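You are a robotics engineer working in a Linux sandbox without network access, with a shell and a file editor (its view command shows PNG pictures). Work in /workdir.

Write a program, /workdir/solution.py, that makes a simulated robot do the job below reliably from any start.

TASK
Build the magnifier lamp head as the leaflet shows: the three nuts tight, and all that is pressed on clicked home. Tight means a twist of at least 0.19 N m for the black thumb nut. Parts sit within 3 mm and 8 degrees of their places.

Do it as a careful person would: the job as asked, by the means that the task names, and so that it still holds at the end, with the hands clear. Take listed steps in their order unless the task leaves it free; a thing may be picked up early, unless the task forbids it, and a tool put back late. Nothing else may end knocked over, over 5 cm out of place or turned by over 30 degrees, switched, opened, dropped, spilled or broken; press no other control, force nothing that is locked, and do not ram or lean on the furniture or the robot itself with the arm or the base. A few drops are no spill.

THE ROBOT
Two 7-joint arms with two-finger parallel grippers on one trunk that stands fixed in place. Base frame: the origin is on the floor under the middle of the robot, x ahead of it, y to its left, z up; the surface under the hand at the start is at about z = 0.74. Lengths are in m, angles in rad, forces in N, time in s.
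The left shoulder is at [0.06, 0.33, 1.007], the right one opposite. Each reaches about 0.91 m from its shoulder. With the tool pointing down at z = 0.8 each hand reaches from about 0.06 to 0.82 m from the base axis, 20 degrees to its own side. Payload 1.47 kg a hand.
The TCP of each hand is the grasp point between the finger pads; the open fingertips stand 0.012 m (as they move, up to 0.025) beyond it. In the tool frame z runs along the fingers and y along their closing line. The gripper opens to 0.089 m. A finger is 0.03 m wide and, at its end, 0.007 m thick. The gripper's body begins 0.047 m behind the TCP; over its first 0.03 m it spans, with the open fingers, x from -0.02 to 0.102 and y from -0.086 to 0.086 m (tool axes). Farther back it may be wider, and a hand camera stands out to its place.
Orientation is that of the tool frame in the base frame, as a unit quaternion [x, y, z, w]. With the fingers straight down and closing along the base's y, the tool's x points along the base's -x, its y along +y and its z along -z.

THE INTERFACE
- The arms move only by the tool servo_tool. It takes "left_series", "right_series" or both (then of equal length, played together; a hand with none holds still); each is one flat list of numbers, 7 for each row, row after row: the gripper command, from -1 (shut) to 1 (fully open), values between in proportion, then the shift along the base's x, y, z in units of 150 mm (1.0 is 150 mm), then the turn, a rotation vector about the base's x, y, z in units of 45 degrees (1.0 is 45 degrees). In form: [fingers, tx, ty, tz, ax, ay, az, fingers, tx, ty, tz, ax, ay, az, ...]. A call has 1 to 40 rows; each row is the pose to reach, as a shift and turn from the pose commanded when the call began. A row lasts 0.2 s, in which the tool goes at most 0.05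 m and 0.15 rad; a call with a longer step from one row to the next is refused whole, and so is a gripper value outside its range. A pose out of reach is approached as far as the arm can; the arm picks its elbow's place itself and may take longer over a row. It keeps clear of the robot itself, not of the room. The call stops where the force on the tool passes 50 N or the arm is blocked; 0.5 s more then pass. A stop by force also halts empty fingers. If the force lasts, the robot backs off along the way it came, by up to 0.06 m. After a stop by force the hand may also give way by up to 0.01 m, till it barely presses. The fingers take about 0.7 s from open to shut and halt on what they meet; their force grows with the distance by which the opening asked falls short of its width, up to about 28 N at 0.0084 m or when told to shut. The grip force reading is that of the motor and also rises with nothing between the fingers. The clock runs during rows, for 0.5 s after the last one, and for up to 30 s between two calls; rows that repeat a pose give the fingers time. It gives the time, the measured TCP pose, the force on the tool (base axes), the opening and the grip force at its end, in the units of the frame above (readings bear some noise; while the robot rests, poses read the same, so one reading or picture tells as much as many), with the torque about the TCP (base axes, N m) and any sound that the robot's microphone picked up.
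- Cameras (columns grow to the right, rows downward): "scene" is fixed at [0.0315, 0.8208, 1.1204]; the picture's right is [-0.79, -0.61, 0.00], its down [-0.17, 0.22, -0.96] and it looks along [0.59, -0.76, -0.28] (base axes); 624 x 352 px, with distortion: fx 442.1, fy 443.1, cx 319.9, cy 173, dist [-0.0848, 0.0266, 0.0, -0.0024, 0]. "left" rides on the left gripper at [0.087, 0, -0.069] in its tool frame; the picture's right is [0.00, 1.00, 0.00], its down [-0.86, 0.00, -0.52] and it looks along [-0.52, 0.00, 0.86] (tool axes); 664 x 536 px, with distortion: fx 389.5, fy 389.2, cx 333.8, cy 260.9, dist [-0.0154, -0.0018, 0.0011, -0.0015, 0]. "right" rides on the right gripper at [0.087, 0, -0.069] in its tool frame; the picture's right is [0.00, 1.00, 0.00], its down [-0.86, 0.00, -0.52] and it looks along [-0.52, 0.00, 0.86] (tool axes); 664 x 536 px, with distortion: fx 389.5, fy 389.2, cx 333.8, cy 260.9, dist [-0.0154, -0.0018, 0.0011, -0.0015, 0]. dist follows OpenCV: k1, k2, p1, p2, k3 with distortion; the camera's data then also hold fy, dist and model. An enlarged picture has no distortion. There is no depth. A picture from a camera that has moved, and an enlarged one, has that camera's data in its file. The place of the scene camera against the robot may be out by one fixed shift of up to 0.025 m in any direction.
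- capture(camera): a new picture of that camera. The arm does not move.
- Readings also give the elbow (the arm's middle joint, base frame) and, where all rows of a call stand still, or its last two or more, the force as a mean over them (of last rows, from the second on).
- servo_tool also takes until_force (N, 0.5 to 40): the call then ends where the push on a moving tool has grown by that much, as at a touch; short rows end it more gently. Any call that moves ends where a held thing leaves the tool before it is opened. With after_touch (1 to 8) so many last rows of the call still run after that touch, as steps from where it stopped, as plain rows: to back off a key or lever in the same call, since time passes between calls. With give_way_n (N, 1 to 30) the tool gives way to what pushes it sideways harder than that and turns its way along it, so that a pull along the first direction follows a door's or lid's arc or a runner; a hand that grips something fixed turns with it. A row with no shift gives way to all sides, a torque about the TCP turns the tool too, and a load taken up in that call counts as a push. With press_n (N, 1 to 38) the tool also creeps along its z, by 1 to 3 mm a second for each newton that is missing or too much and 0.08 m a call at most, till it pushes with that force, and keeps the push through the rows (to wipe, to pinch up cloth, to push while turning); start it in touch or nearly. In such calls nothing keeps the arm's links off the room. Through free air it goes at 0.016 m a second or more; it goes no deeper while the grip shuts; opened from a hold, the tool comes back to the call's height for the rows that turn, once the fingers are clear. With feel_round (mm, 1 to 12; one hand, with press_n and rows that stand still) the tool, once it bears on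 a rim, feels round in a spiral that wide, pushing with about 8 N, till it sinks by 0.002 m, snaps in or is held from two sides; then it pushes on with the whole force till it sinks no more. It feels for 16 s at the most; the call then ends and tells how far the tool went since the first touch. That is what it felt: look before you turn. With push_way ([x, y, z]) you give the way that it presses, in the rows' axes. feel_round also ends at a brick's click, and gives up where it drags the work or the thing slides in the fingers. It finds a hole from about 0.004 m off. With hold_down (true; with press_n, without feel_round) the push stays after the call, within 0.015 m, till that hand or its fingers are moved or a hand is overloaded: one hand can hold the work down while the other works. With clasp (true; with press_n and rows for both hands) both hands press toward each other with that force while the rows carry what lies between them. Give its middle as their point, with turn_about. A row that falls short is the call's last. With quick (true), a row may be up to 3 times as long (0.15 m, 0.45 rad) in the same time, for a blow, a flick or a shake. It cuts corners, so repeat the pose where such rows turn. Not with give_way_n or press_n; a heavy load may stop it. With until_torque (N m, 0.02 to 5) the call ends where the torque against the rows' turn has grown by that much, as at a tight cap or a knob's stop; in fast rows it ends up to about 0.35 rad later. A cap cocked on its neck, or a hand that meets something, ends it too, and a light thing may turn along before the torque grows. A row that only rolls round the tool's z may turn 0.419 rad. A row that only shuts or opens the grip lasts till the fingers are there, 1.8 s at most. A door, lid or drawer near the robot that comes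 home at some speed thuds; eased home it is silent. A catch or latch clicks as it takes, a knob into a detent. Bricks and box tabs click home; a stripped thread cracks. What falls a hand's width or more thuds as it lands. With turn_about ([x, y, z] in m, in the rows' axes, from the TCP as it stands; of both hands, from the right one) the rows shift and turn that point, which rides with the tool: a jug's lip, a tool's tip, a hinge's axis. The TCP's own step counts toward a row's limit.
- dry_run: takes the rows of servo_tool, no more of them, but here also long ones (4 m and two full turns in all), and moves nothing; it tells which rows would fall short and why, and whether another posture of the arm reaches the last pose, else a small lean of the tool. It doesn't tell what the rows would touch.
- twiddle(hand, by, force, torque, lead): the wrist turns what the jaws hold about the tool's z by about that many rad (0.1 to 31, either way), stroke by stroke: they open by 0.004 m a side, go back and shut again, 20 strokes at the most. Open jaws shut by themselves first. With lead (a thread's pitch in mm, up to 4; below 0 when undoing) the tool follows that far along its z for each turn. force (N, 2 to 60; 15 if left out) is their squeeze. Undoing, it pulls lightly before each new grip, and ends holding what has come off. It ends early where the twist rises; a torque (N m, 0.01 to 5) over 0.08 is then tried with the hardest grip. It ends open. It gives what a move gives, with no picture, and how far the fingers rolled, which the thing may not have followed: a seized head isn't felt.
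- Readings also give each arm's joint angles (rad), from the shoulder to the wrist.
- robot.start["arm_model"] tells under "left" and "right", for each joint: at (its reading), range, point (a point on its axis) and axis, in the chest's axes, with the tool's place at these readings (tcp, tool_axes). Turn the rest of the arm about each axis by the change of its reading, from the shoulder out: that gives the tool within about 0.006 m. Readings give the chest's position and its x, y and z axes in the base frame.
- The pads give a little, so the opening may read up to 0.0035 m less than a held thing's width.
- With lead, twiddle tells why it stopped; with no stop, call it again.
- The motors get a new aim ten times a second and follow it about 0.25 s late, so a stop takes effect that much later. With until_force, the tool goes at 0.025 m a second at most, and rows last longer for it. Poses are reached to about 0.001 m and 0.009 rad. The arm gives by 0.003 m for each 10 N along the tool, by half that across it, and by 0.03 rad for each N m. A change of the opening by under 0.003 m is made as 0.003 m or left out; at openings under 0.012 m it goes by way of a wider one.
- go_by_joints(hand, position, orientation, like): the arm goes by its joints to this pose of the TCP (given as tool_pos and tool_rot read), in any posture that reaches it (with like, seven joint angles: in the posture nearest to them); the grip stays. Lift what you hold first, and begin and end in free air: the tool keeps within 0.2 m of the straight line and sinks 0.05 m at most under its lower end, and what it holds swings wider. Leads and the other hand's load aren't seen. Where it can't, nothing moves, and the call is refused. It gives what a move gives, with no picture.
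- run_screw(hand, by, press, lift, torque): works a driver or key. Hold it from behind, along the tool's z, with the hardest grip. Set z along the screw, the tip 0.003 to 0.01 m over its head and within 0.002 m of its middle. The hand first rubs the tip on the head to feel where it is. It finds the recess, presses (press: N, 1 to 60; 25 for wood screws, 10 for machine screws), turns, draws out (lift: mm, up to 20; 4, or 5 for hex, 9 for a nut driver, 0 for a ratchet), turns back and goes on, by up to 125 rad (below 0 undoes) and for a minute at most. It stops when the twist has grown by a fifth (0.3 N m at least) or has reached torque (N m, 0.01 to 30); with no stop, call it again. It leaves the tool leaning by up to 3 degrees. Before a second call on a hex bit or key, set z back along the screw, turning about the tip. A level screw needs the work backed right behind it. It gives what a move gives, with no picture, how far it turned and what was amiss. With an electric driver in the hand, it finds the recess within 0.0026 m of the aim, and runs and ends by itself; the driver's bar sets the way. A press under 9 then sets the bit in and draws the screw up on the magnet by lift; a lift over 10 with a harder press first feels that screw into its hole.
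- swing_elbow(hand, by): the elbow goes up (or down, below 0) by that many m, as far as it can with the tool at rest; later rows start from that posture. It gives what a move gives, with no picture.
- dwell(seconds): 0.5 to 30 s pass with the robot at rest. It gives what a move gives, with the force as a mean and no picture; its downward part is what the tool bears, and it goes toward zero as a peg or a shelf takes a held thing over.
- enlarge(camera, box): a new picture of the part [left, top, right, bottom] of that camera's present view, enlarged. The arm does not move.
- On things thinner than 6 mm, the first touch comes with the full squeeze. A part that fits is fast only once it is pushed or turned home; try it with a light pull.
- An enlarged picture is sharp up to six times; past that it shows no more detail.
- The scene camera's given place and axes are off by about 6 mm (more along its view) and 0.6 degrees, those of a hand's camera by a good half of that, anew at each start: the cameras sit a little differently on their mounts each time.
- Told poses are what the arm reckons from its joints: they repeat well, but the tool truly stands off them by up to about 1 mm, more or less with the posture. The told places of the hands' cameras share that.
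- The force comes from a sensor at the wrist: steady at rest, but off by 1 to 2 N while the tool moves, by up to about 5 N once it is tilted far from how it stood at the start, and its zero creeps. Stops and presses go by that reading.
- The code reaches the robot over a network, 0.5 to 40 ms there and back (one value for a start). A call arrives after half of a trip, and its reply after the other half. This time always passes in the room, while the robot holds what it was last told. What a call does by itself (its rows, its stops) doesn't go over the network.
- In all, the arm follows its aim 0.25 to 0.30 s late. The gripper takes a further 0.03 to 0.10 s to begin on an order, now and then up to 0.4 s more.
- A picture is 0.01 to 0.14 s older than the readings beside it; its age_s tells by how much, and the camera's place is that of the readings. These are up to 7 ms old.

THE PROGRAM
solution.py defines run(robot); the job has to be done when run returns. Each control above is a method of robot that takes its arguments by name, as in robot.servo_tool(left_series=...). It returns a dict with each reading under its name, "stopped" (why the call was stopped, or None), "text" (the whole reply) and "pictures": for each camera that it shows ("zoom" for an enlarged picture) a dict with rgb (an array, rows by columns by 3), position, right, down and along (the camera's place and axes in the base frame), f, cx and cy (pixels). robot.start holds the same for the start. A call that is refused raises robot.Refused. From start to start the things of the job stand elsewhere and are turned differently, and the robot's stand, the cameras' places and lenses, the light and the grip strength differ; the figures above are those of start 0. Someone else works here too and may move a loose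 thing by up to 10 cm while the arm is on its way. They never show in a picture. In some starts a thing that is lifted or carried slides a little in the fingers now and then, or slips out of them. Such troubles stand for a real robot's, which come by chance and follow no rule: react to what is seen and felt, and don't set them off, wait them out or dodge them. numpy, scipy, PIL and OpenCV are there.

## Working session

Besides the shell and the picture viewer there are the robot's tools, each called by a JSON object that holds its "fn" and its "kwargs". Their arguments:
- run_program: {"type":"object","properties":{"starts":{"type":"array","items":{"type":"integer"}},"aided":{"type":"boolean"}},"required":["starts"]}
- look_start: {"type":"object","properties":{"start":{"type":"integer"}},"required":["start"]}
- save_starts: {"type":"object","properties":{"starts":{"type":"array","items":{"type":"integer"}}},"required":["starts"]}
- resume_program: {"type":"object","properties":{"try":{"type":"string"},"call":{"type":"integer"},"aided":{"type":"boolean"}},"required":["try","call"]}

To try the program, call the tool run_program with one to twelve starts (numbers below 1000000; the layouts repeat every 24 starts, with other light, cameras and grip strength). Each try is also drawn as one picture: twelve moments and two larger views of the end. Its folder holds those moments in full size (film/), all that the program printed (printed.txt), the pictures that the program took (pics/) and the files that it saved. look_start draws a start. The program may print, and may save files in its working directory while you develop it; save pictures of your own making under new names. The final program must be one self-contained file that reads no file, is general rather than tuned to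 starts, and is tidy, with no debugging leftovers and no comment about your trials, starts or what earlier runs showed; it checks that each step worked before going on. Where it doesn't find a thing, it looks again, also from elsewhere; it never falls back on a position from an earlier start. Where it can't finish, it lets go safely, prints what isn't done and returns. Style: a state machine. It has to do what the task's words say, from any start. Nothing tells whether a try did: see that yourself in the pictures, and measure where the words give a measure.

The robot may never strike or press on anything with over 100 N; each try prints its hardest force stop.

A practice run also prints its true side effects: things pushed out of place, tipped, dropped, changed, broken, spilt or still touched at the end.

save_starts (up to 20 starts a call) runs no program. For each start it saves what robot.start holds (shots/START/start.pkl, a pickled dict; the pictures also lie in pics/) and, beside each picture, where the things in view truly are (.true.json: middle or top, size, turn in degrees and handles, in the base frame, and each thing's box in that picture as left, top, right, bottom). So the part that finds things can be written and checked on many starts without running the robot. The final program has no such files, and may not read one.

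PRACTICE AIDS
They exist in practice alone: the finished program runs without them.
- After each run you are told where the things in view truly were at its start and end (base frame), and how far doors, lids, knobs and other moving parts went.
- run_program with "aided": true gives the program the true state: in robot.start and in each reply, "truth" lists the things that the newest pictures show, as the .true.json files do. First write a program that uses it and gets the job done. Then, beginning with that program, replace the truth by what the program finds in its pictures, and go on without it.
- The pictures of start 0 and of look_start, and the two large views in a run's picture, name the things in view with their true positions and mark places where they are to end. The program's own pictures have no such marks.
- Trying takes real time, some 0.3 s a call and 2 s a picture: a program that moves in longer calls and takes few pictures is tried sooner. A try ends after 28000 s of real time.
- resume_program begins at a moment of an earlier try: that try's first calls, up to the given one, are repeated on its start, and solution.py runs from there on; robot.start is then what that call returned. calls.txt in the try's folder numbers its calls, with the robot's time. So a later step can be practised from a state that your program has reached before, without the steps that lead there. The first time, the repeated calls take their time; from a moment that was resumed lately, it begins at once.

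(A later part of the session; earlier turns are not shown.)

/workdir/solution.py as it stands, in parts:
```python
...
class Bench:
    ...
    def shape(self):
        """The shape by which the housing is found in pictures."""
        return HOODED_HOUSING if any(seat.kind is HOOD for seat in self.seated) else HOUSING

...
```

{"fn": "run_program", "kwargs": {"starts": [92,93,94,95,96,97,98,99,100,101,102,104]}}

```text
start 92: the program ran to its end; ended at 2794 s after 2192 calls; force stops 0; side effects: none; picture: runs/055_start92/film.png
truly, at the start (base frame, m): cushion ring middle [0.639, -0.389, 0.754], turned 114.0 degrees; magnifier lens middle [0.509, -0.414, 0.757], turned -18.0 degrees; clamp ring middle [0.741, -0.233, 0.756], turned -90.0 degrees; black thumb nut middle [0.471, -0.126, 0.747], turned 37.0 degrees; black thumb nut middle [0.782, -0.421, 0.757], turned -61.0 degrees; black thumb nut middle [0.764, -0.349, 0.757], turned -88.0 degrees; yellow bulb unit middle [0.577, 0.088, 0.759], turned 113.0 degrees; yellow bulb unit middle [0.565, 0.327, 0.759], turned -162.0 degrees; yellow bulb unit middle [0.53, 0.314, 0.759], turned 72.0 degrees; purple bulb unit middle [0.503, 0.172, 0.759], turned 108.0 degrees; purple bulb unit middle [0.683, 0.082, 0.759], turned -96.0 degrees; purple bulb unit middle [0.594, 0.369, 0.749], turned -104.0 degrees; lamp driver middle [0.521, -0.199, 0.76], turned 161.0 degrees; red plug-in fuse middle [0.606, -0.268, 0.759], turned -90.0 degrees; neck hood middle [0.769, 0.037, 0.768], turned -90.0 degrees; dimmer knob middle [0.769, -0.121, 0.758], turned -90.0 degrees
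truly, at the end (base frame, m): magnifier lens middle [0.603, -0.041, 0.774], turned 13.0 degrees; clamp ring middle [0.613, -0.042, 0.788], turned -92.0 degrees; black thumb nut middle [0.571, -0.093, 0.792], turned 14.0 degrees; black thumb nut middle [0.663, -0.043, 0.792], turned -70.0 degrees; black thumb nut middle [0.574, 0.011, 0.792], turned -80.0 degrees; yellow bulb unit middle [0.531, 0.002, 0.767], turned 144.0 degrees; yellow bulb unit middle [0.6, -0.126, 0.767], turned 158.0 degrees; yellow bulb unit middle [0.676, -0.002, 0.767], turned 50.0 degrees; purple bulb unit middle [0.674, -0.086, 0.767], turned 87.0 degrees; purple bulb unit middle [0.529, -0.082, 0.767], turned -134.0 degrees; purple bulb unit middle [0.605, 0.042, 0.767], turned 72.0 degrees; lamp driver middle [0.734, -0.045, 0.769], turned 89.0 degrees; red plug-in fuse middle [0.766, -0.046, 0.768], turned -92.0 degrees; neck hood middle [0.746, -0.046, 0.777], turned -92.0 degrees; dimmer knob middle [0.746, -0.046, 0.794], turned -79.0 degrees; diffuser ring middle [0.603, -0.042, 0.782], turned -110.0 degrees
INSERT: the fingers hold 0.0 mm, not the magnifier lens
CHOOSE: no yellow bulb unit is in sight
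The lamp head is built.

start 93: the program ran to its end; ended at 2672 s after 2087 calls; force stops 0; side effects: none; picture: runs/055_start93/film.png
truly, at the start (base frame, m): cushion ring middle [0.756, -0.28, 0.754], turned -101.0 degrees; magnifier lens middle [0.627, -0.26, 0.757], turned -171.0 degrees; clamp ring middle [0.741, -0.133, 0.756], turned -90.0 degrees; black thumb nut middle [0.533, -0.325, 0.757], turned 53.0 degrees; black thumb nut middle [0.521, -0.099, 0.757], turned 25.0 degrees; black thumb nut middle [0.501, -0.271, 0.757], turned 52.0 degrees; yellow bulb unit middle [0.587, 0.192, 0.759], turned 100.0 degrees; yellow bulb unit middle [0.685, 0.188, 0.759], turned 90.0 degrees; yellow bulb unit middle [0.508, 0.327, 0.759], turned -81.0 degrees; purple bulb unit middle [0.487, 0.395, 0.759], turned 106.0 degrees; purple bulb unit middle [0.467, 0.453, 0.749], turned 93.0 degrees; purple bulb unit middle [0.553, 0.477, 0.749], turned 118.0 degrees; lamp driver middle [0.489, -0.173, 0.76], turned 80.0 degrees; red plug-in fuse middle [0.65, -0.167, 0.755], turned -78.0 degrees; neck hood middle [0.769, 0.137, 0.768], turned -90.0 degrees; dimmer knob middle [0.769, -0.021, 0.758], turned -90.0 degrees
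truly, at the end (base frame, m): cushion ring middle [0.602, 0.06, 0.762], turned -72.0 degrees; magnifier lens middle [0.603, 0.06, 0.774], turned -139.0 degrees; clamp ring middle [0.614, 0.06, 0.788], turned -91.0 degrees; black thumb nut middle [0.663, 0.06, 0.792], turned 62.0 degrees; black thumb nut middle [0.572, 0.009, 0.792], turned 9.0 degrees; black thumb nut middle [0.573, 0.113, 0.792], turned 60.0 degrees; yellow bulb unit middle [0.602, -0.024, 0.767], turned 84.0 degrees; yellow bulb unit middle [0.531, 0.103, 0.767], turned 72.0 degrees; yellow bulb unit middle [0.676, 0.101, 0.767], turned -98.0 degrees; purple bulb unit middle [0.529, 0.019, 0.767], turned 58.0 degrees; purple bulb unit middle [0.675, 0.017, 0.767], turned -100.0 degrees; purple bulb unit middle [0.604, 0.144, 0.767], turned -32.0 degrees; lamp driver middle [0.734, 0.059, 0.769], turned 89.0 degrees; red plug-in fuse middle [0.766, 0.058, 0.768], turned 89.0 degrees; neck hood middle [0.746, 0.058, 0.777], turned -91.0 degrees; dimmer knob middle [0.746, 0.058, 0.794], turned -104.0 degrees
INSPECT: the dimmer knob is not where it was
The lamp head is built.

start 94: the program ran to its end; ended at 2442 s after 1964 calls; force stops 0; side effects: none; picture: runs/055_start94/film.png
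truly, at the start (base frame, m): cushion ring middle [0.787, -0.355, 0.754], turned 20.0 degrees; magnifier lens middle [0.646, -0.343, 0.757], turned -42.0 degrees; clamp ring middle [0.741, -0.183, 0.756], turned -90.0 degrees; black thumb nut middle [0.468, -0.009, 0.747], turned 162.0 degrees; black thumb nut middle [0.561, -0.134, 0.757], turned -38.0 degrees; black thumb nut middle [0.496, -0.269, 0.757], turned -12.0 degrees; yellow bulb unit middle [0.539, 0.147, 0.759], turned -90.0 degrees; yellow bulb unit middle [0.539, 0.328, 0.759], turned 73.0 degrees; yellow bulb unit middle [0.475, 0.403, 0.749], turned 152.0 degrees; purple bulb unit middle [0.493, 0.326, 0.759], turned 21.0 degrees; purple bulb unit middle [0.636, 0.22, 0.759], turned 15.0 degrees; purple bulb unit middle [0.507, 0.282, 0.759], turned -98.0 degrees; lamp driver middle [0.606, -0.153, 0.76], turned -90.0 degrees; red plug-in fuse middle [0.585, -0.243, 0.755], turned -59.0 degrees; neck hood middle [0.476, 0.182, 0.766], turned -164.0 degrees; dimmer knob middle [0.654, -0.172, 0.758], turned 160.0 degrees
truly, at the end (base frame, m): magnifier lens middle [0.602, 0.01, 0.774], turned -11.0 degrees; clamp ring middle [0.612, 0.009, 0.788], turned -90.0 degrees; black thumb nut middle [0.572, 0.061, 0.792], turned 147.0 degrees; black thumb nut middle [0.572, -0.043, 0.792], turned -41.0 degrees; black thumb nut middle [0.662, 0.009, 0.792], turned -32.0 degrees; yellow bulb unit middle [0.674, 0.051, 0.767], turned -62.0 degrees; yellow bulb unit middle [0.529, 0.051, 0.767], turned 40.0 degrees; yellow bulb unit middle [0.602, -0.075, 0.767], turned 76.0 degrees; purple bulb unit middle [0.529, -0.033, 0.767], turned -15.0 degrees; purple bulb unit middle [0.674, -0.033, 0.767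], turned -1.0 degrees; purple bulb unit middle [0.601, 0.093, 0.767], turned -116.0 degrees; lamp driver middle [0.733, 0.009, 0.769], turned -90.0 degrees; neck hood middle [0.745, 0.009, 0.777], turned -90.0 degrees; dimmer knob middle [0.745, 0.009, 0.794], turned 164.0 degrees; diffuser ring middle [0.602, 0.009, 0.782], turned -27.0 degrees
The lamp head is built.

start 95: the program ran to its end; ended at 2652 s after 2079 calls; force stops 0; side effects: none; picture: runs/055_start95/film.png
truly, at the start (base frame, m): cushion ring middle [0.685, -0.392, 0.754], turned -141.0 degrees; magnifier lens middle [0.418, -0.391, 0.757], turned -169.0 degrees; clamp ring middle [0.641, -0.233, 0.756], turned -90.0 degrees; black thumb nut middle [0.373, -0.103, 0.747], turned -142.0 degrees; black thumb nut middle [0.401, -0.231, 0.757], turned 22.0 degrees; black thumb nut middle [0.549, -0.295, 0.757], turned -106.0 degrees; yellow bulb unit middle [0.439, 0.097, 0.759], turned -90.0 degrees; yellow bulb unit middle [0.392, 0.219, 0.759], turned -30.0 degrees; yellow bulb unit middle [0.476, 0.372, 0.749], turned -52.0 degrees; purple bulb unit middle [0.367, 0.045, 0.749], turned 62.0 degrees; purple bulb unit middle [0.429, 0.372, 0.749], turned 120.0 degrees; purple bulb unit middle [0.429, 0.268, 0.759], turned 91.0 degrees; lamp driver middle [0.583, -0.46, 0.755], turned 79.0 degrees; red plug-in fuse middle [0.42, -0.305, 0.755], turned -143.0 degrees; neck hood middle [0.669, 0.037, 0.768], turned -90.0 degrees; dimmer knob middle [0.669, -0.121, 0.758], turned -90.0 degrees
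truly, at the end (base frame, m): cushion ring middle [0.504, -0.042, 0.762], turned -111.0 degrees; magnifier lens middle [0.505, -0.042, 0.774], turned -127.0 degrees; clamp ring middle [0.514, -0.042, 0.788], turned -91.0 degrees; black thumb nut middle [0.475, 0.01, 0.792], turned -152.0 degrees; black thumb nut middle [0.565, -0.043, 0.792], turned 2.0 degrees; black thumb nut middle [0.474, -0.094, 0.792], turned -99.0 degrees; yellow bulb unit middle [0.433, 0.001, 0.767], turned -93.0 degrees; yellow bulb unit middle [0.578, -0.002, 0.767], turned -46.0 degrees; yellow bulb unit middle [0.503, -0.126, 0.767], turned -57.0 degrees; purple bulb unit middle [0.431, -0.083, 0.767], turned -71.0 degrees; purple bulb unit middle [0.506, 0.042, 0.767], turned -63.0 degrees; purple bulb unit middle [0.577, -0.086, 0.767], turned 66.0 degrees; neck hood middle [0.648, -0.045, 0.777], turned -91.0 degrees; dimmer knob middle [0.648, -0.045, 0.794], turned -88.0 degrees; diffuser ring middle [0.505, -0.042, 0.782], turned -120.0 degrees; blue plug middle [0.48, -0.639, 0.746], turned 90.0 degrees
The lamp head is built.

start 96: the program ran to its end; ended at 2546 s after 2041 calls; force stops 0; side effects: none; picture: runs/055_start96/film.png
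truly, at the start (base frame, m): cushion ring middle [0.712, -0.314, 0.754], turned -44.0 degrees; magnifier lens middle [0.526, -0.309, 0.757], turned 35.0 degrees; clamp ring middle [0.741, -0.133, 0.756], turned -90.0 degrees; black thumb nut middle [0.473, 0.191, 0.752], turned 92.0 degrees; black thumb nut middle [0.467, -0.019, 0.747], turned 45.0 degrees; black thumb nut middle [0.567, -0.191, 0.757], turned -98.0 degrees; yellow bulb unit middle [0.539, 0.197, 0.759], turned -90.0 degrees; yellow bulb unit middle [0.626, 0.469, 0.749], turned -40.0 degrees; yellow bulb unit middle [0.502, 0.287, 0.759], turned 111.0 degrees; purple bulb unit middle [0.489, 0.345, 0.759], turned -44.0 degrees; purple bulb unit middle [0.509, 0.425, 0.759], turned 92.0 degrees; purple bulb unit middle [0.552, 0.475, 0.749], turned -154.0 degrees; lamp driver middle [0.612, -0.116, 0.76], turned 119.0 degrees; red plug-in fuse middle [0.669, -0.23, 0.755], turned -160.0 degrees; neck hood middle [0.769, 0.137, 0.768], turned -90.0 degrees; dimmer knob middle [0.769, -0.021, 0.758], turned -90.0 degrees
truly, at the end (base frame, m): magnifier lens middle [0.6, 0.06, 0.774], turned 65.0 degrees; clamp ring middle [0.61, 0.06, 0.788], turned -91.0 degrees; black thumb nut middle [0.568, 0.008, 0.792], turned 9.0 degrees; black thumb nut middle [0.659, 0.058, 0.792], turned 16.0 degrees; black thumb nut middle [0.57, 0.112, 0.792], turned -88.0 degrees; yellow bulb unit middle [0.527, 0.103, 0.767], turned -106.0 degrees; yellow bulb unit middle [0.597, -0.024, 0.767], turned -43.0 degrees; yellow bulb unit middle [0.673, 0.1, 0.767], turned 90.0 degrees; purple bulb unit middle [0.671, 0.016, 0.767], turned -72.0 degrees; purple bulb unit middle [0.525, 0.019, 0.767], turned 41.0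 degrees; purple bulb unit middle [0.601, 0.144, 0.767], turned 46.0 degrees; lamp driver middle [0.73, 0.057, 0.769], turned 89.0 degrees; neck hood middle [0.742, 0.057, 0.777], turned -91.0 degrees; dimmer knob middle [0.742, 0.057, 0.794], turned -93.0 degrees; diffuser ring middle [0.599, 0.06, 0.782], turned 143.0 degrees; blue plug middle [0.58, -0.539, 0.746], turned 90.0 degrees
The lamp head is built.

start 97: the program ran to its end; ended at 3184 s after 2428 calls; force stops 0; side effects: none; picture: runs/055_start97/film.png
truly, at the start (base frame, m): cushion ring middle [0.789, -0.276, 0.754], turned -128.0 degrees; magnifier lens middle [0.636, -0.3, 0.757], turned -66.0 degrees; clamp ring middle [0.741, -0.133, 0.756], turned -90.0 degrees; black thumb nut middle [0.541, -0.093, 0.757], turned 5.0 degrees; black thumb nut middle [0.476, 0.037, 0.749], turned 29.0 degrees; black thumb nut middle [0.63, -0.188, 0.757], turned 158.0 degrees; yellow bulb unit middle [0.564, 0.212, 0.759], turned -55.0 degrees; yellow bulb unit middle [0.488, 0.293, 0.759], turned -17.0 degrees; yellow bulb unit middle [0.522, 0.344, 0.759], turned -173.0 degrees; purple bulb unit middle [0.565, 0.258, 0.759], turned 56.0 degrees; purple bulb unit middle [0.496, 0.422, 0.759], turned -84.0 degrees; purple bulb unit middle [0.472, 0.343, 0.749], turned -66.0 degrees; lamp driver middle [0.63, -0.093, 0.76], turned -118.0 degrees; red plug-in fuse middle [0.548, -0.252, 0.755], turned -62.0 degrees; neck hood middle [0.769, 0.137, 0.768], turned -90.0 degrees; dimmer knob middle [0.769, -0.021, 0.758], turned -90.0 degrees
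truly, at the end (base frame, m): cushion ring middle [0.604, 0.058, 0.762], turned -95.0 degrees; magnifier lens middle [0.605, 0.058, 0.774], turned -39.0 degrees; clamp ring middle [0.615, 0.059, 0.788], turned -90.0 degrees; black thumb nut middle [0.574, 0.11, 0.792], turned 1.0 degrees; black thumb nut middle [0.665, 0.059, 0.792], turned 41.0 degrees; black thumb nut middle [0.575, 0.006, 0.792], turned 155.0 degrees; yellow bulb unit middle [0.532, 0.1, 0.767], turned -71.0 degrees; yellow bulb unit middle [0.677, 0.101, 0.767], turned -26.0 degrees; yellow bulb unit middle [0.605, -0.026, 0.767], turned 158.0 degrees; purple bulb unit middle [0.604, 0.142, 0.767], turned 42.0 degrees; purple bulb unit middle [0.678, 0.017, 0.767], turned -131.0 degrees; purple bulb unit middle [0.532, 0.016, 0.767], turned 150.0 degrees; lamp driver middle [0.736, 0.059, 0.769], turned -90.0 degrees; red plug-in fuse middle [0.768, 0.059, 0.768], turned 91.0 degrees; neck hood middle [0.748, 0.059, 0.777], turned -90.0 degrees; dimmer knob middle [0.748, 0.059, 0.794], turned -92.0 degrees
INSPECT: the yellow bulb unit is not where it was
ALIGN: the fuse has moved in the fingers
ALIGN: the fuse has moved in the fingers
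ALIGN: the fuse has moved in the fingers
The lamp head is built.

start 98: the program ran to its end; ended at 2683 s after 2073 calls; force stops 0; side effects: none; picture: runs/055_start98/film.png
truly, at the start (base frame, m): cushion ring middle [0.746, -0.273, 0.754], turned -90.0 degrees; magnifier lens middle [0.601, -0.279, 0.757], turned 58.0 degrees; clamp ring middle [0.741, -0.133, 0.756], turned -90.0 degrees; black thumb nut middle [0.471, -0.248, 0.752], turned -90.0 degrees; black thumb nut middle [0.531, -0.143, 0.757], turned -90.0 degrees; black thumb nut middle [0.502, -0.185, 0.757], turned -54.0 degrees; yellow bulb unit middle [0.567, 0.191, 0.759], turned -72.0 degrees; yellow bulb unit middle [0.495, 0.474, 0.749], turned 31.0 degrees; yellow bulb unit middle [0.468, 0.436, 0.749], turned 89.0 degrees; purple bulb unit middle [0.466, 0.089, 0.749], turned 167.0 degrees; purple bulb unit middle [0.537, 0.467, 0.749], turned 92.0 degrees; purple bulb unit middle [0.521, 0.388, 0.759], turned 19.0 degrees; lamp driver middle [0.828, -0.268, 0.756], turned 121.0 degrees; red plug-in fuse middle [0.498, -0.301, 0.755], turned 154.0 degrees; neck hood middle [0.769, 0.137, 0.768], turned -90.0 degrees; dimmer knob middle [0.769, -0.021, 0.758], turned -90.0 degrees
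truly, at the end (base frame, m): cushion ring middle [0.602, 0.058, 0.762], turned -63.0 degrees; magnifier lens middle [0.603, 0.058, 0.774], turned 80.0 degrees; clamp ring middle [0.613, 0.059, 0.788], turned -90.0 degrees; black thumb nut middle [0.573, 0.006, 0.792], turned -53.0 degrees; black thumb nut middle [0.573, 0.11, 0.792], turned -95.0 degrees; black thumb nut middle [0.663, 0.058, 0.792], turned -72.0 degrees; yellow bulb unit middle [0.602, -0.026, 0.767], turned -88.0 degrees; yellow bulb unit middle [0.53, 0.1, 0.767], turned -101.0 degrees; yellow bulb unit middle [0.676, 0.1, 0.767], turned -31.0 degrees; purple bulb unit middle [0.53, 0.016, 0.767], turned 32.0 degrees; purple bulb unit middle [0.603, 0.142, 0.767], turned 67.0 degrees; purple bulb unit middle [0.675, 0.016, 0.767], turned -12.0 degrees; lamp driver middle [0.734, 0.058, 0.769], turned 90.0 degrees; neck hood middle [0.746, 0.058, 0.777], turned -90.0 degrees; dimmer knob middle [0.746, 0.058, 0.794], turned -92.0 degrees; diffuser ring middle [0.603, 0.058, 0.782], turned 147.0 degrees
The lamp head is built.

start 99: the program ran to its end; ended at 2522 s after 2030 calls; force stops 0; side effects: none; picture: runs/055_start99/film.png
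truly, at the start (base frame, m): cushion ring middle [0.785, -0.181, 0.754], turned 164.0 degrees; magnifier lens middle [0.621, -0.173, 0.757], turned -90.0 degrees; clamp ring middle [0.741, -0.033, 0.756], turned -90.0 degrees; black thumb nut middle [0.503, 0.025, 0.757], turned 44.0 degrees; black thumb nut middle [0.531, -0.043, 0.757], turned -90.0 degrees; black thumb nut middle [0.504, -0.104, 0.757], turned -65.0 degrees; yellow bulb unit middle [0.648, 0.307, 0.759], turned -165.0 degrees; yellow bulb unit middle [0.505, 0.402, 0.759], turned -180.0 degrees; yellow bulb unit middle [0.466, 0.391, 0.749], turned -95.0 degrees; purple bulb unit middle [0.496, 0.519, 0.759], turned -160.0 degrees; purple bulb unit middle [0.539, 0.473, 0.759], turned -27.0 degrees; purple bulb unit middle [0.49, 0.582, 0.749], turned 8.0 degrees; lamp driver middle [0.594, 0.021, 0.76], turned 30.0 degrees; red plug-in fuse middle [0.606, -0.068, 0.759], turned -90.0 degrees; neck hood middle [0.769, 0.237, 0.768], turned -90.0 degrees; dimmer knob middle [0.645, -0.034, 0.758], turned -127.0 degrees
truly, at the end (base frame, m): cushion ring middle [0.602, 0.158, 0.762], turned -162.0 degrees; magnifier lens middle [0.603, 0.158, 0.774], turned -61.0 degrees; clamp ring middle [0.614, 0.158, 0.788], turned -90.0 degrees; black thumb nut middle [0.573, 0.21, 0.792], turned 36.0 degrees; black thumb nut middle [0.573, 0.106, 0.792], turned -111.0 degrees; black thumb nut middle [0.663, 0.158, 0.792], turned -69.0 degrees; yellow bulb unit middle [0.53, 0.2, 0.767], turned 176.0 degrees; yellow bulb unit middle [0.676, 0.2, 0.767], turned 178.0 degrees; yellow bulb unit middle [0.603, 0.074, 0.767], turned -155.0 degrees; purple bulb unit middle [0.53, 0.116, 0.767], turned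 148.0 degrees; purple bulb unit middle [0.603, 0.242, 0.767], turned -39.0 degrees; purple bulb unit middle [0.676, 0.116, 0.767], turned -1.0 degrees; lamp driver middle [0.734, 0.158, 0.769], turned 90.0 degrees; red plug-in fuse middle [0.766, 0.158, 0.768], turned -90.0 degrees; neck hood middle [0.746, 0.158, 0.777], turned -90.0 degrees; dimmer knob middle [0.746, 0.158, 0.794], turned -111.0 degrees
INSPECT: the purple bulb unit is not where it was
The lamp head is built.

start 100: the program ran to its end; ended at 2855 s after 2249 calls; force stops 0; side effects: none; picture: runs/055_start100/film.png
truly, at the start (base frame, m): cushion ring middle [0.74, -0.235, 0.754], turned 90.0 degrees; magnifier lens middle [0.621, -0.223, 0.757], turned -90.0 degrees; clamp ring middle [0.741, -0.083, 0.756], turned -90.0 degrees; black thumb nut middle [0.561, -0.04, 0.757], turned -86.0 degrees; black thumb nut middle [0.569, -0.305, 0.749], turned 17.0 degrees; black thumb nut middle [0.606, -0.126, 0.757], turned -21.0 degrees; yellow bulb unit middle [0.539, 0.247, 0.759], turned -90.0 degrees; yellow bulb unit middle [0.647, 0.504, 0.759], turned -136.0 degrees; yellow bulb unit middle [0.488, 0.237, 0.759], turned 155.0 degrees; purple bulb unit middle [0.473, 0.334, 0.749], turned 47.0 degrees; purple bulb unit middle [0.496, 0.463, 0.759], turned -162.0 degrees; purple bulb unit middle [0.489, 0.375, 0.759], turned -97.0 degrees; lamp driver middle [0.466, -0.096, 0.75], turned 80.0 degrees; red plug-in fuse middle [0.537, -0.099, 0.755], turned -1.0 degrees; neck hood middle [0.769, 0.187, 0.768], turned -90.0 degrees; dimmer knob middle [0.474, 0.099, 0.752], turned -12.0 degrees
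truly, at the end (base frame, m): cushion ring middle [0.602, 0.107, 0.762], turned 119.0 degrees; magnifier lens middle [0.603, 0.107, 0.774], turned -61.0 degrees; clamp ring middle [0.613, 0.108, 0.788], turned -89.0 degrees; black thumb nut middle [0.662, 0.108, 0.792], turned -117.0 degrees; black thumb nut middle [0.572, 0.159, 0.792], turned 90.0 degrees; black thumb nut middle [0.573, 0.055, 0.792], turned -25.0 degrees; yellow bulb unit middle [0.529, 0.149, 0.767], turned -99.0 degrees; yellow bulb unit middle [0.603, 0.023, 0.767], turned -178.0 degrees; yellow bulb unit middle [0.675, 0.15, 0.767], turned 150.0 degrees; purple bulb unit middle [0.53, 0.065, 0.767], turned -94.0 degrees; purple bulb unit middle [0.675, 0.066, 0.767], turned 152.0 degrees; purple bulb unit middle [0.601, 0.191, 0.767], turned -102.0 degrees; lamp driver middle [0.733, 0.109, 0.769], turned 91.0 degrees; red plug-in fuse middle [0.765, 0.109, 0.768], turned 90.0 degrees; neck hood middle [0.745, 0.109, 0.777], turned -89.0 degrees; dimmer knob middle [0.745, 0.109, 0.794], turned 7.0 degrees
INSPECT: the thumb nut is not where it was
The lamp head is built.

start 101: the program ran to its end; ended at 2583 s after 2068 calls; force stops 0; side effects: none; picture: runs/055_start101/film.png
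truly, at the start (base frame, m): cushion ring middle [0.779, -0.214, 0.754], turned 13.0 degrees; magnifier lens middle [0.574, -0.128, 0.757], turned -2.0 degrees; clamp ring middle [0.721, -0.026, 0.756], turned -84.0 degrees; black thumb nut middle [0.514, 0.015, 0.757], turned -42.0 degrees; black thumb nut middle [0.531, -0.043, 0.757], turned -90.0 degrees; black thumb nut middle [0.497, -0.144, 0.757], turned -119.0 degrees; yellow bulb unit middle [0.562, 0.286, 0.759], turned 75.0 degrees; yellow bulb unit middle [0.561, 0.476, 0.759], turned 129.0 degrees; yellow bulb unit middle [0.617, 0.573, 0.749], turned -126.0 degrees; purple bulb unit middle [0.537, 0.427, 0.759], turned -73.0 degrees; purple bulb unit middle [0.487, 0.573, 0.749], turned 75.0 degrees; purple bulb unit middle [0.51, 0.473, 0.759], turned -156.0 degrees; lamp driver middle [0.622, 0.002, 0.76], turned -168.0 degrees; red plug-in fuse middle [0.686, -0.137, 0.755], turned -82.0 degrees; neck hood middle [0.769, 0.237, 0.768], turned -90.0 degrees; dimmer knob middle [0.769, 0.079, 0.758], turned -90.0 degrees
truly, at the end (base frame, m): magnifier lens middle [0.6, 0.158, 0.774], turned 30.0 degrees; clamp ring middle [0.611, 0.158, 0.788], turned -91.0 degrees; black thumb nut middle [0.66, 0.157, 0.792], turned -75.0 degrees; black thumb nut middle [0.57, 0.106, 0.792], turned -107.0 degrees; black thumb nut middle [0.57, 0.21, 0.792], turned -114.0 degrees; yellow bulb unit middle [0.599, 0.074, 0.767], turned 56.0 degrees; yellow bulb unit middle [0.673, 0.199, 0.767], turned 96.0 degrees; yellow bulb unit middle [0.528, 0.2, 0.767], turned 115.0 degrees; purple bulb unit middle [0.672, 0.115, 0.767], turned -107.0 degrees; purple bulb unit middle [0.527, 0.116, 0.767], turned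 18.0 degrees; purple bulb unit middle [0.601, 0.242, 0.767], turned -177.0 degrees; lamp driver middle [0.731, 0.157, 0.769], turned -91.0 degrees; neck hood middle [0.743, 0.157, 0.777], turned -90.0 degrees; dimmer knob middle [0.743, 0.157, 0.794], turned -88.0 degrees; diffuser ring middle [0.6, 0.158, 0.782], turned -123.0 degrees; blue plug middle [0.58, -0.439, 0.746], turned 90.0 degrees
The lamp head is built.

start 102: the program ran to its end; ended at 2923 s after 2293 calls; force stops 0; side effects: none; picture: runs/055_start102/film.png
truly, at the start (base frame, m): cushion ring middle [0.746, -0.323, 0.754], turned -90.0 degrees; magnifier lens middle [0.621, -0.323, 0.757], turned -90.0 degrees; clamp ring middle [0.741, -0.183, 0.756], turned -90.0 degrees; black thumb nut middle [0.475, -0.174, 0.749], turned 50.0 degrees; black thumb nut middle [0.603, -0.193, 0.757], turned -157.0 degrees; black thumb nut middle [0.541, -0.355, 0.757], turned 42.0 degrees; yellow bulb unit middle [0.539, 0.147, 0.759], turned -90.0 degrees; yellow bulb unit middle [0.467, 0.398, 0.749], turned 169.0 degrees; yellow bulb unit middle [0.498, 0.25, 0.759], turned -108.0 degrees; purple bulb unit middle [0.473, -0.125, 0.749], turned 92.0 degrees; purple bulb unit middle [0.466, 0.353, 0.749], turned -88.0 degrees; purple bulb unit middle [0.558, 0.398, 0.759], turned 131.0 degrees; lamp driver middle [0.469, 0.104, 0.75], turned 2.0 degrees; red plug-in fuse middle [0.569, -0.251, 0.755], turned 119.0 degrees; neck hood middle [0.769, 0.087, 0.768], turned -90.0 degrees; dimmer knob middle [0.769, -0.071, 0.758], turned -90.0 degrees
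truly, at the end (base frame, m): cushion ring middle [0.603, 0.009, 0.762], turned -60.0 degrees; magnifier lens middle [0.604, 0.009, 0.774], turned -62.0 degrees; clamp ring middle [0.614, 0.009, 0.788], turned -90.0 degrees; black thumb nut middle [0.574, 0.061, 0.792], turned 152.0 degrees; black thumb nut middle [0.574, -0.043, 0.792], turned -168.0 degrees; black thumb nut middle [0.664, 0.009, 0.792], turned 31.0 degrees; yellow bulb unit middle [0.531, 0.051, 0.767], turned -93.0 degrees; yellow bulb unit middle [0.604, -0.075, 0.767], turned 112.0 degrees; yellow bulb unit middle [0.677, 0.051, 0.767], turned -117.0 degrees; purple bulb unit middle [0.604, 0.093, 0.767], turned -129.0 degrees; purple bulb unit middle [0.676, -0.033, 0.767], turned -1.0 degrees; purple bulb unit middle [0.531, -0.033, 0.767], turned 89.0 degrees; lamp driver middle [0.735, 0.009, 0.769], turned 90.0 degrees; neck hood middle [0.747, 0.009, 0.777], turned -90.0 degrees; dimmer knob middle [0.747, 0.009, 0.794], turned -106.0 degrees; diffuser ring middle [0.604, 0.009, 0.782], turned -116.0 degrees
ALIGN: the dimmer knob has moved in the fingers
ALIGN: the diffuser ring has moved in the fingers
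The lamp head is built.

start 104: the program ran to its end; ended at 2924 s after 2348 calls; force stops 0; side effects: none; picture: runs/055_start104/film.png
truly, at the start (base frame, m): cushion ring middle [0.746, -0.273, 0.754], turned -90.0 degrees; magnifier lens middle [0.497, -0.283, 0.757], turned -24.0 degrees; clamp ring middle [0.741, -0.133, 0.756], turned -90.0 degrees; black thumb nut middle [0.473, 0.02, 0.747], turned 141.0 degrees; black thumb nut middle [0.626, -0.322, 0.757], turned -40.0 degrees; black thumb nut middle [0.644, -0.157, 0.757], turned 68.0 degrees; yellow bulb unit middle [0.539, 0.197, 0.759], turned -90.0 degrees; yellow bulb unit middle [0.539, 0.362, 0.759], turned 54.0 degrees; yellow bulb unit middle [0.468, 0.326, 0.749], turned 91.0 degrees; purple bulb unit middle [0.476, 0.283, 0.749], turned -104.0 degrees; purple bulb unit middle [0.628, 0.477, 0.749], turned 125.0 degrees; purple bulb unit middle [0.499, 0.377, 0.759], turned -47.0 degrees; lamp driver middle [0.566, -0.136, 0.76], turned -33.0 degrees; red plug-in fuse middle [0.641, -0.235, 0.755], turned -127.0 degrees; neck hood middle [0.769, 0.137, 0.768], turned -90.0 degrees; dimmer knob middle [0.769, -0.021, 0.758], turned -90.0 degrees
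truly, at the end (base frame, m): magnifier lens middle [0.603, 0.058, 0.774], turned 1.0 degrees; clamp ring middle [0.614, 0.058, 0.788], turned -91.0 degrees; black thumb nut middle [0.574, 0.11, 0.792], turned 137.0 degrees; black thumb nut middle [0.663, 0.057, 0.792], turned -40.0 degrees; black thumb nut middle [0.572, 0.006, 0.792], turned 54.0 degrees; yellow bulb unit middle [0.531, 0.101, 0.767], turned -101.0 degrees; yellow bulb unit middle [0.602, -0.026, 0.767], turned 4.0 degrees; yellow bulb unit middle [0.677, 0.098, 0.767], turned -171.0 degrees; purple bulb unit middle [0.605, 0.142, 0.767], turned -112.0 degrees; purple bulb unit middle [0.53, 0.017, 0.767], turned 80.0 degrees; purple bulb unit middle [0.675, 0.014, 0.767], turned -82.0 degrees; neck hood middle [0.746, 0.055, 0.777], turned -91.0 degrees; dimmer knob middle [0.746, 0.055, 0.794], turned -90.0 degrees; diffuser ring middle [0.603, 0.058, 0.782], turned -118.0 degrees
ALIGN: the thumb nut has moved in the fingers
ALIGN: the neck hood has moved in the fingers
The lamp head is built.
```

```bash
cd /workdir; cat dev/bays.py; python3 dev/bays.py 055; ls runs/055_start93/film | tail -5; python3 -c "
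from PIL import Image
print(Image.open('runs/055_start93/film.png').size)"
```

```text
# bays.py RUNPREFIX : for each try, the last picture that shows the fuse beside the driver
import sys,glob,cv2,numpy as np
ims=[]
for d in sorted(glob.glob(f'/workdir/runs/{sys.argv[1]}_*')):
    fs=sorted(glob.glob(d+'/pics/*_zoom.png'),key=lambda f:int(f.split('/')[-1].split('_')[0]))[::-1][:90]
    for f in fs:
        im=cv2.imread(f); h,s,v=cv2.split(cv2.cvtColor(cv2.GaussianBlur(im,(0,0),1),cv2.COLOR_BGR2HSV))
        def big(m):
            n,_,st,c=cv2.connectedComponentsWithStats(cv2.morphologyEx(m.astype(np.uint8),cv2.MORPH_OPEN,np.ones((3,3))))
            if n<2: return 0,None
            i=1+st[1:,4].argmax(); return st[i,4],c[i]
        ar,cr=big(((h<5)|(h>172))&(s>120)&(v>25)); ag,cg=big((h>48)&(h<72)&(s>70)&(v>20))
        if ar>250 and ag>600 and np.linalg.norm(cr-cg)<1.6*np.sqrt(ag):
            c=(cr+cg)/2; r=int(2.0*np.sqrt(ag)); crop=cv2.resize(cv2.getRectSubPix(im,(2*r,2*r),tuple(map(float,c))),(300,300),interpolation=cv2.INTER_CUBIC)
            crop=cv2.convertScaleAbs(crop,alpha=1.3); cv2.putText(crop,d.split('_start')[1]+' #'+f.split('/')[-1].split('_')[0],(4,18),0,0.55,(0,255,255),2); ims.append(crop); break
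    else: print('none',d)
while len(ims)%4: ims.append(ims[0]*0)
cv2.imwrite('/tmp/bays.png',np.vstack([np.hstack(ims[i:i+4]) for i in range(0,len(ims),4)]))
07_1222s.png
08_1505s.png
09_2050s.png
10_2399s.png
11_2672s.png
(1280, 1000)
```

View /tmp/bays.png

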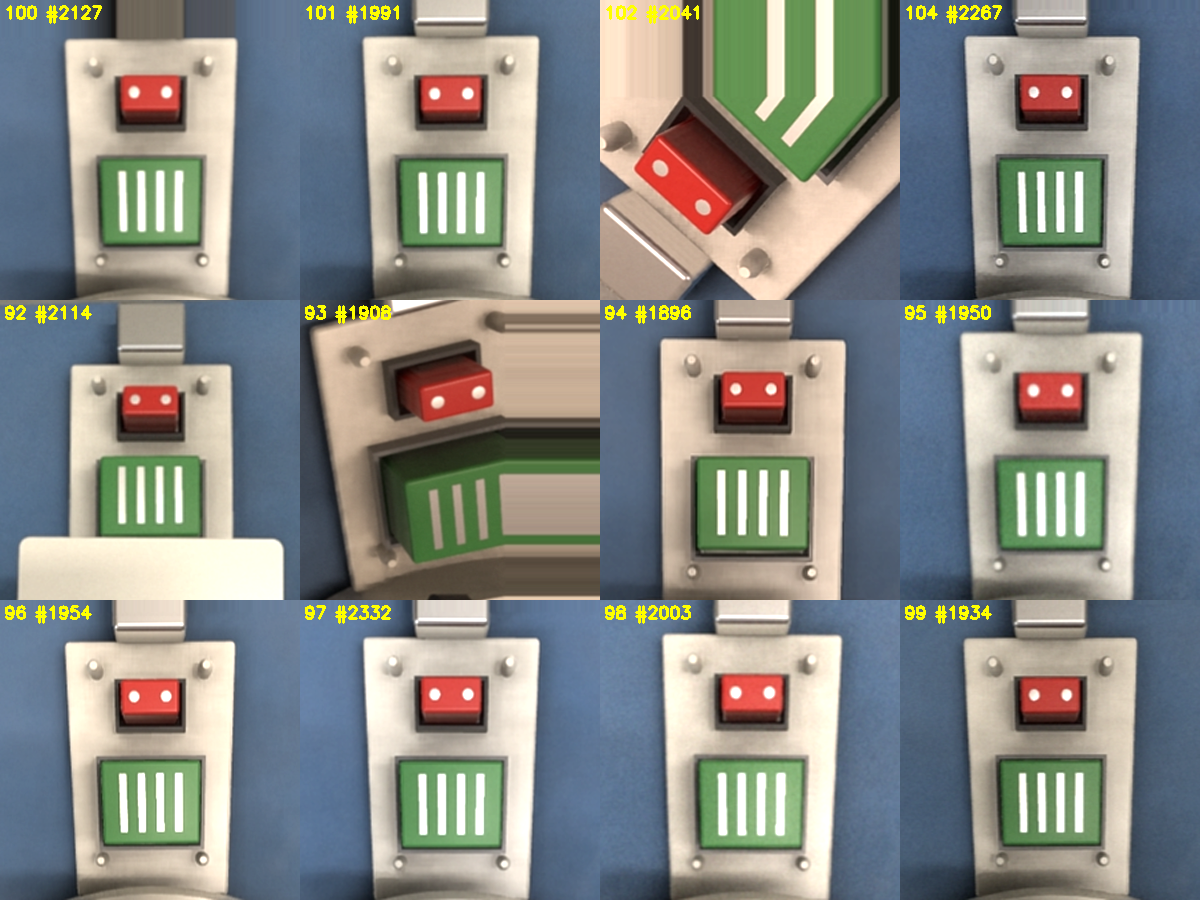

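View /workdir/runs/055_start97/film.png

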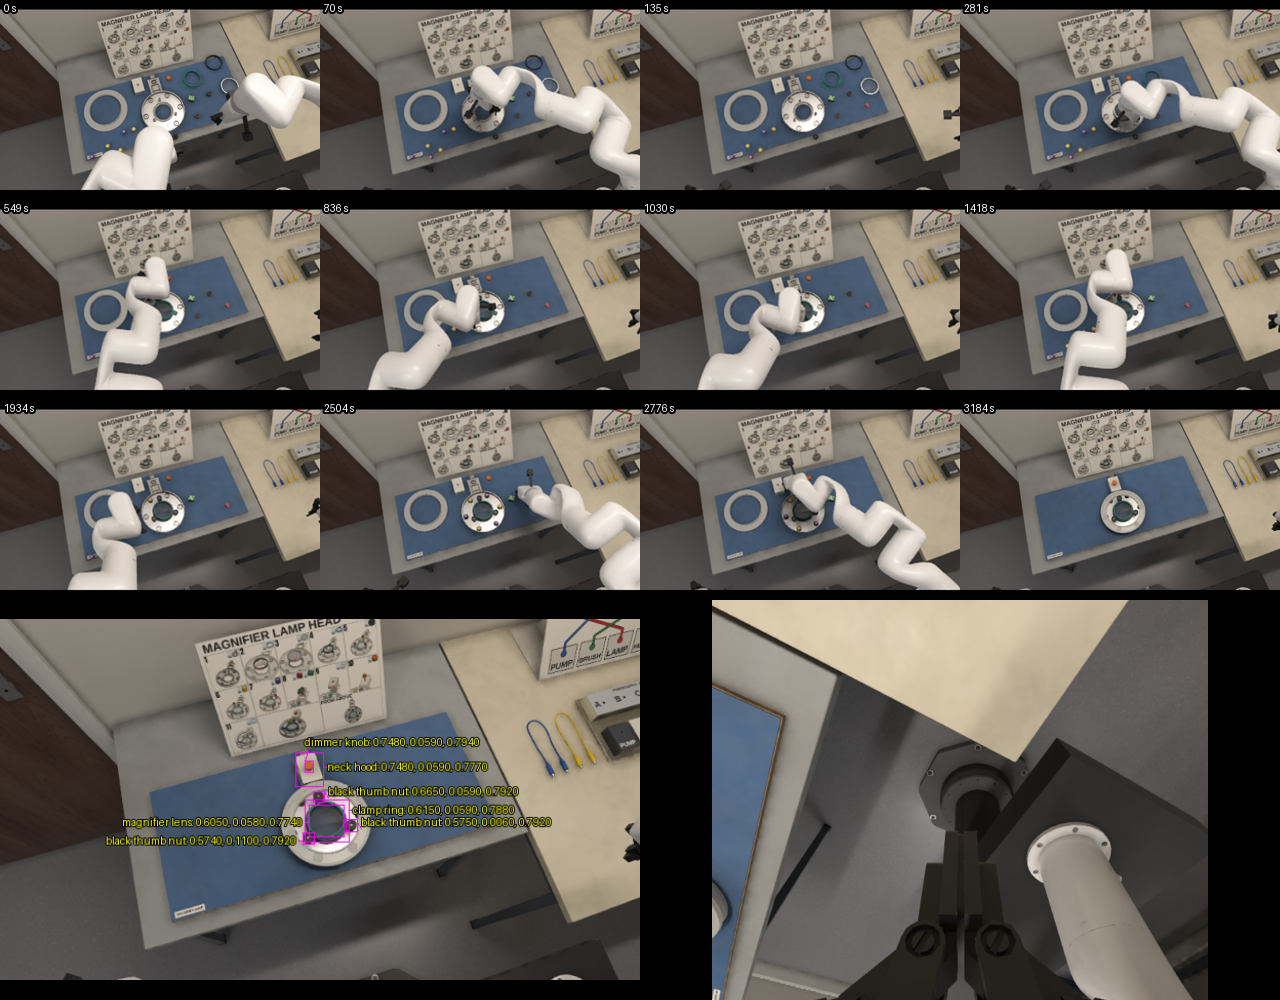

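```bash
cd /workdir; cat > dev/ends.py <<'EOF'
import sys,glob,cv2,numpy as np
ims=[]
for d in sorted(glob.glob(f'/workdir/runs/{sys.argv[1]}_*')):
    im=cv2.imread(sorted(glob.glob(d+'/film/*.png'))[-1]); h,w=im.shape[:2]
    im=cv2.resize(im[int(.2*h):int(.9*h),int(.2*w):int(.8*w)],(330,216),interpolation=cv2.INTER_AREA)
    cv2.putText(im,d.split('_start')[1],(4,18),0,0.6,(0,255,255),2); ims.append(im)
while len(ims)%4: ims.append(ims[0]*0)
cv2.imwrite('/tmp/ends.png',np.vstack([np.hstack(ims[i:i+4]) for i in range(0,len(ims),4)]))
EOF
python3 dev/ends.py 055; cmp solution.py dev/final_055.py && echo unchanged
```

```text
unchanged
```

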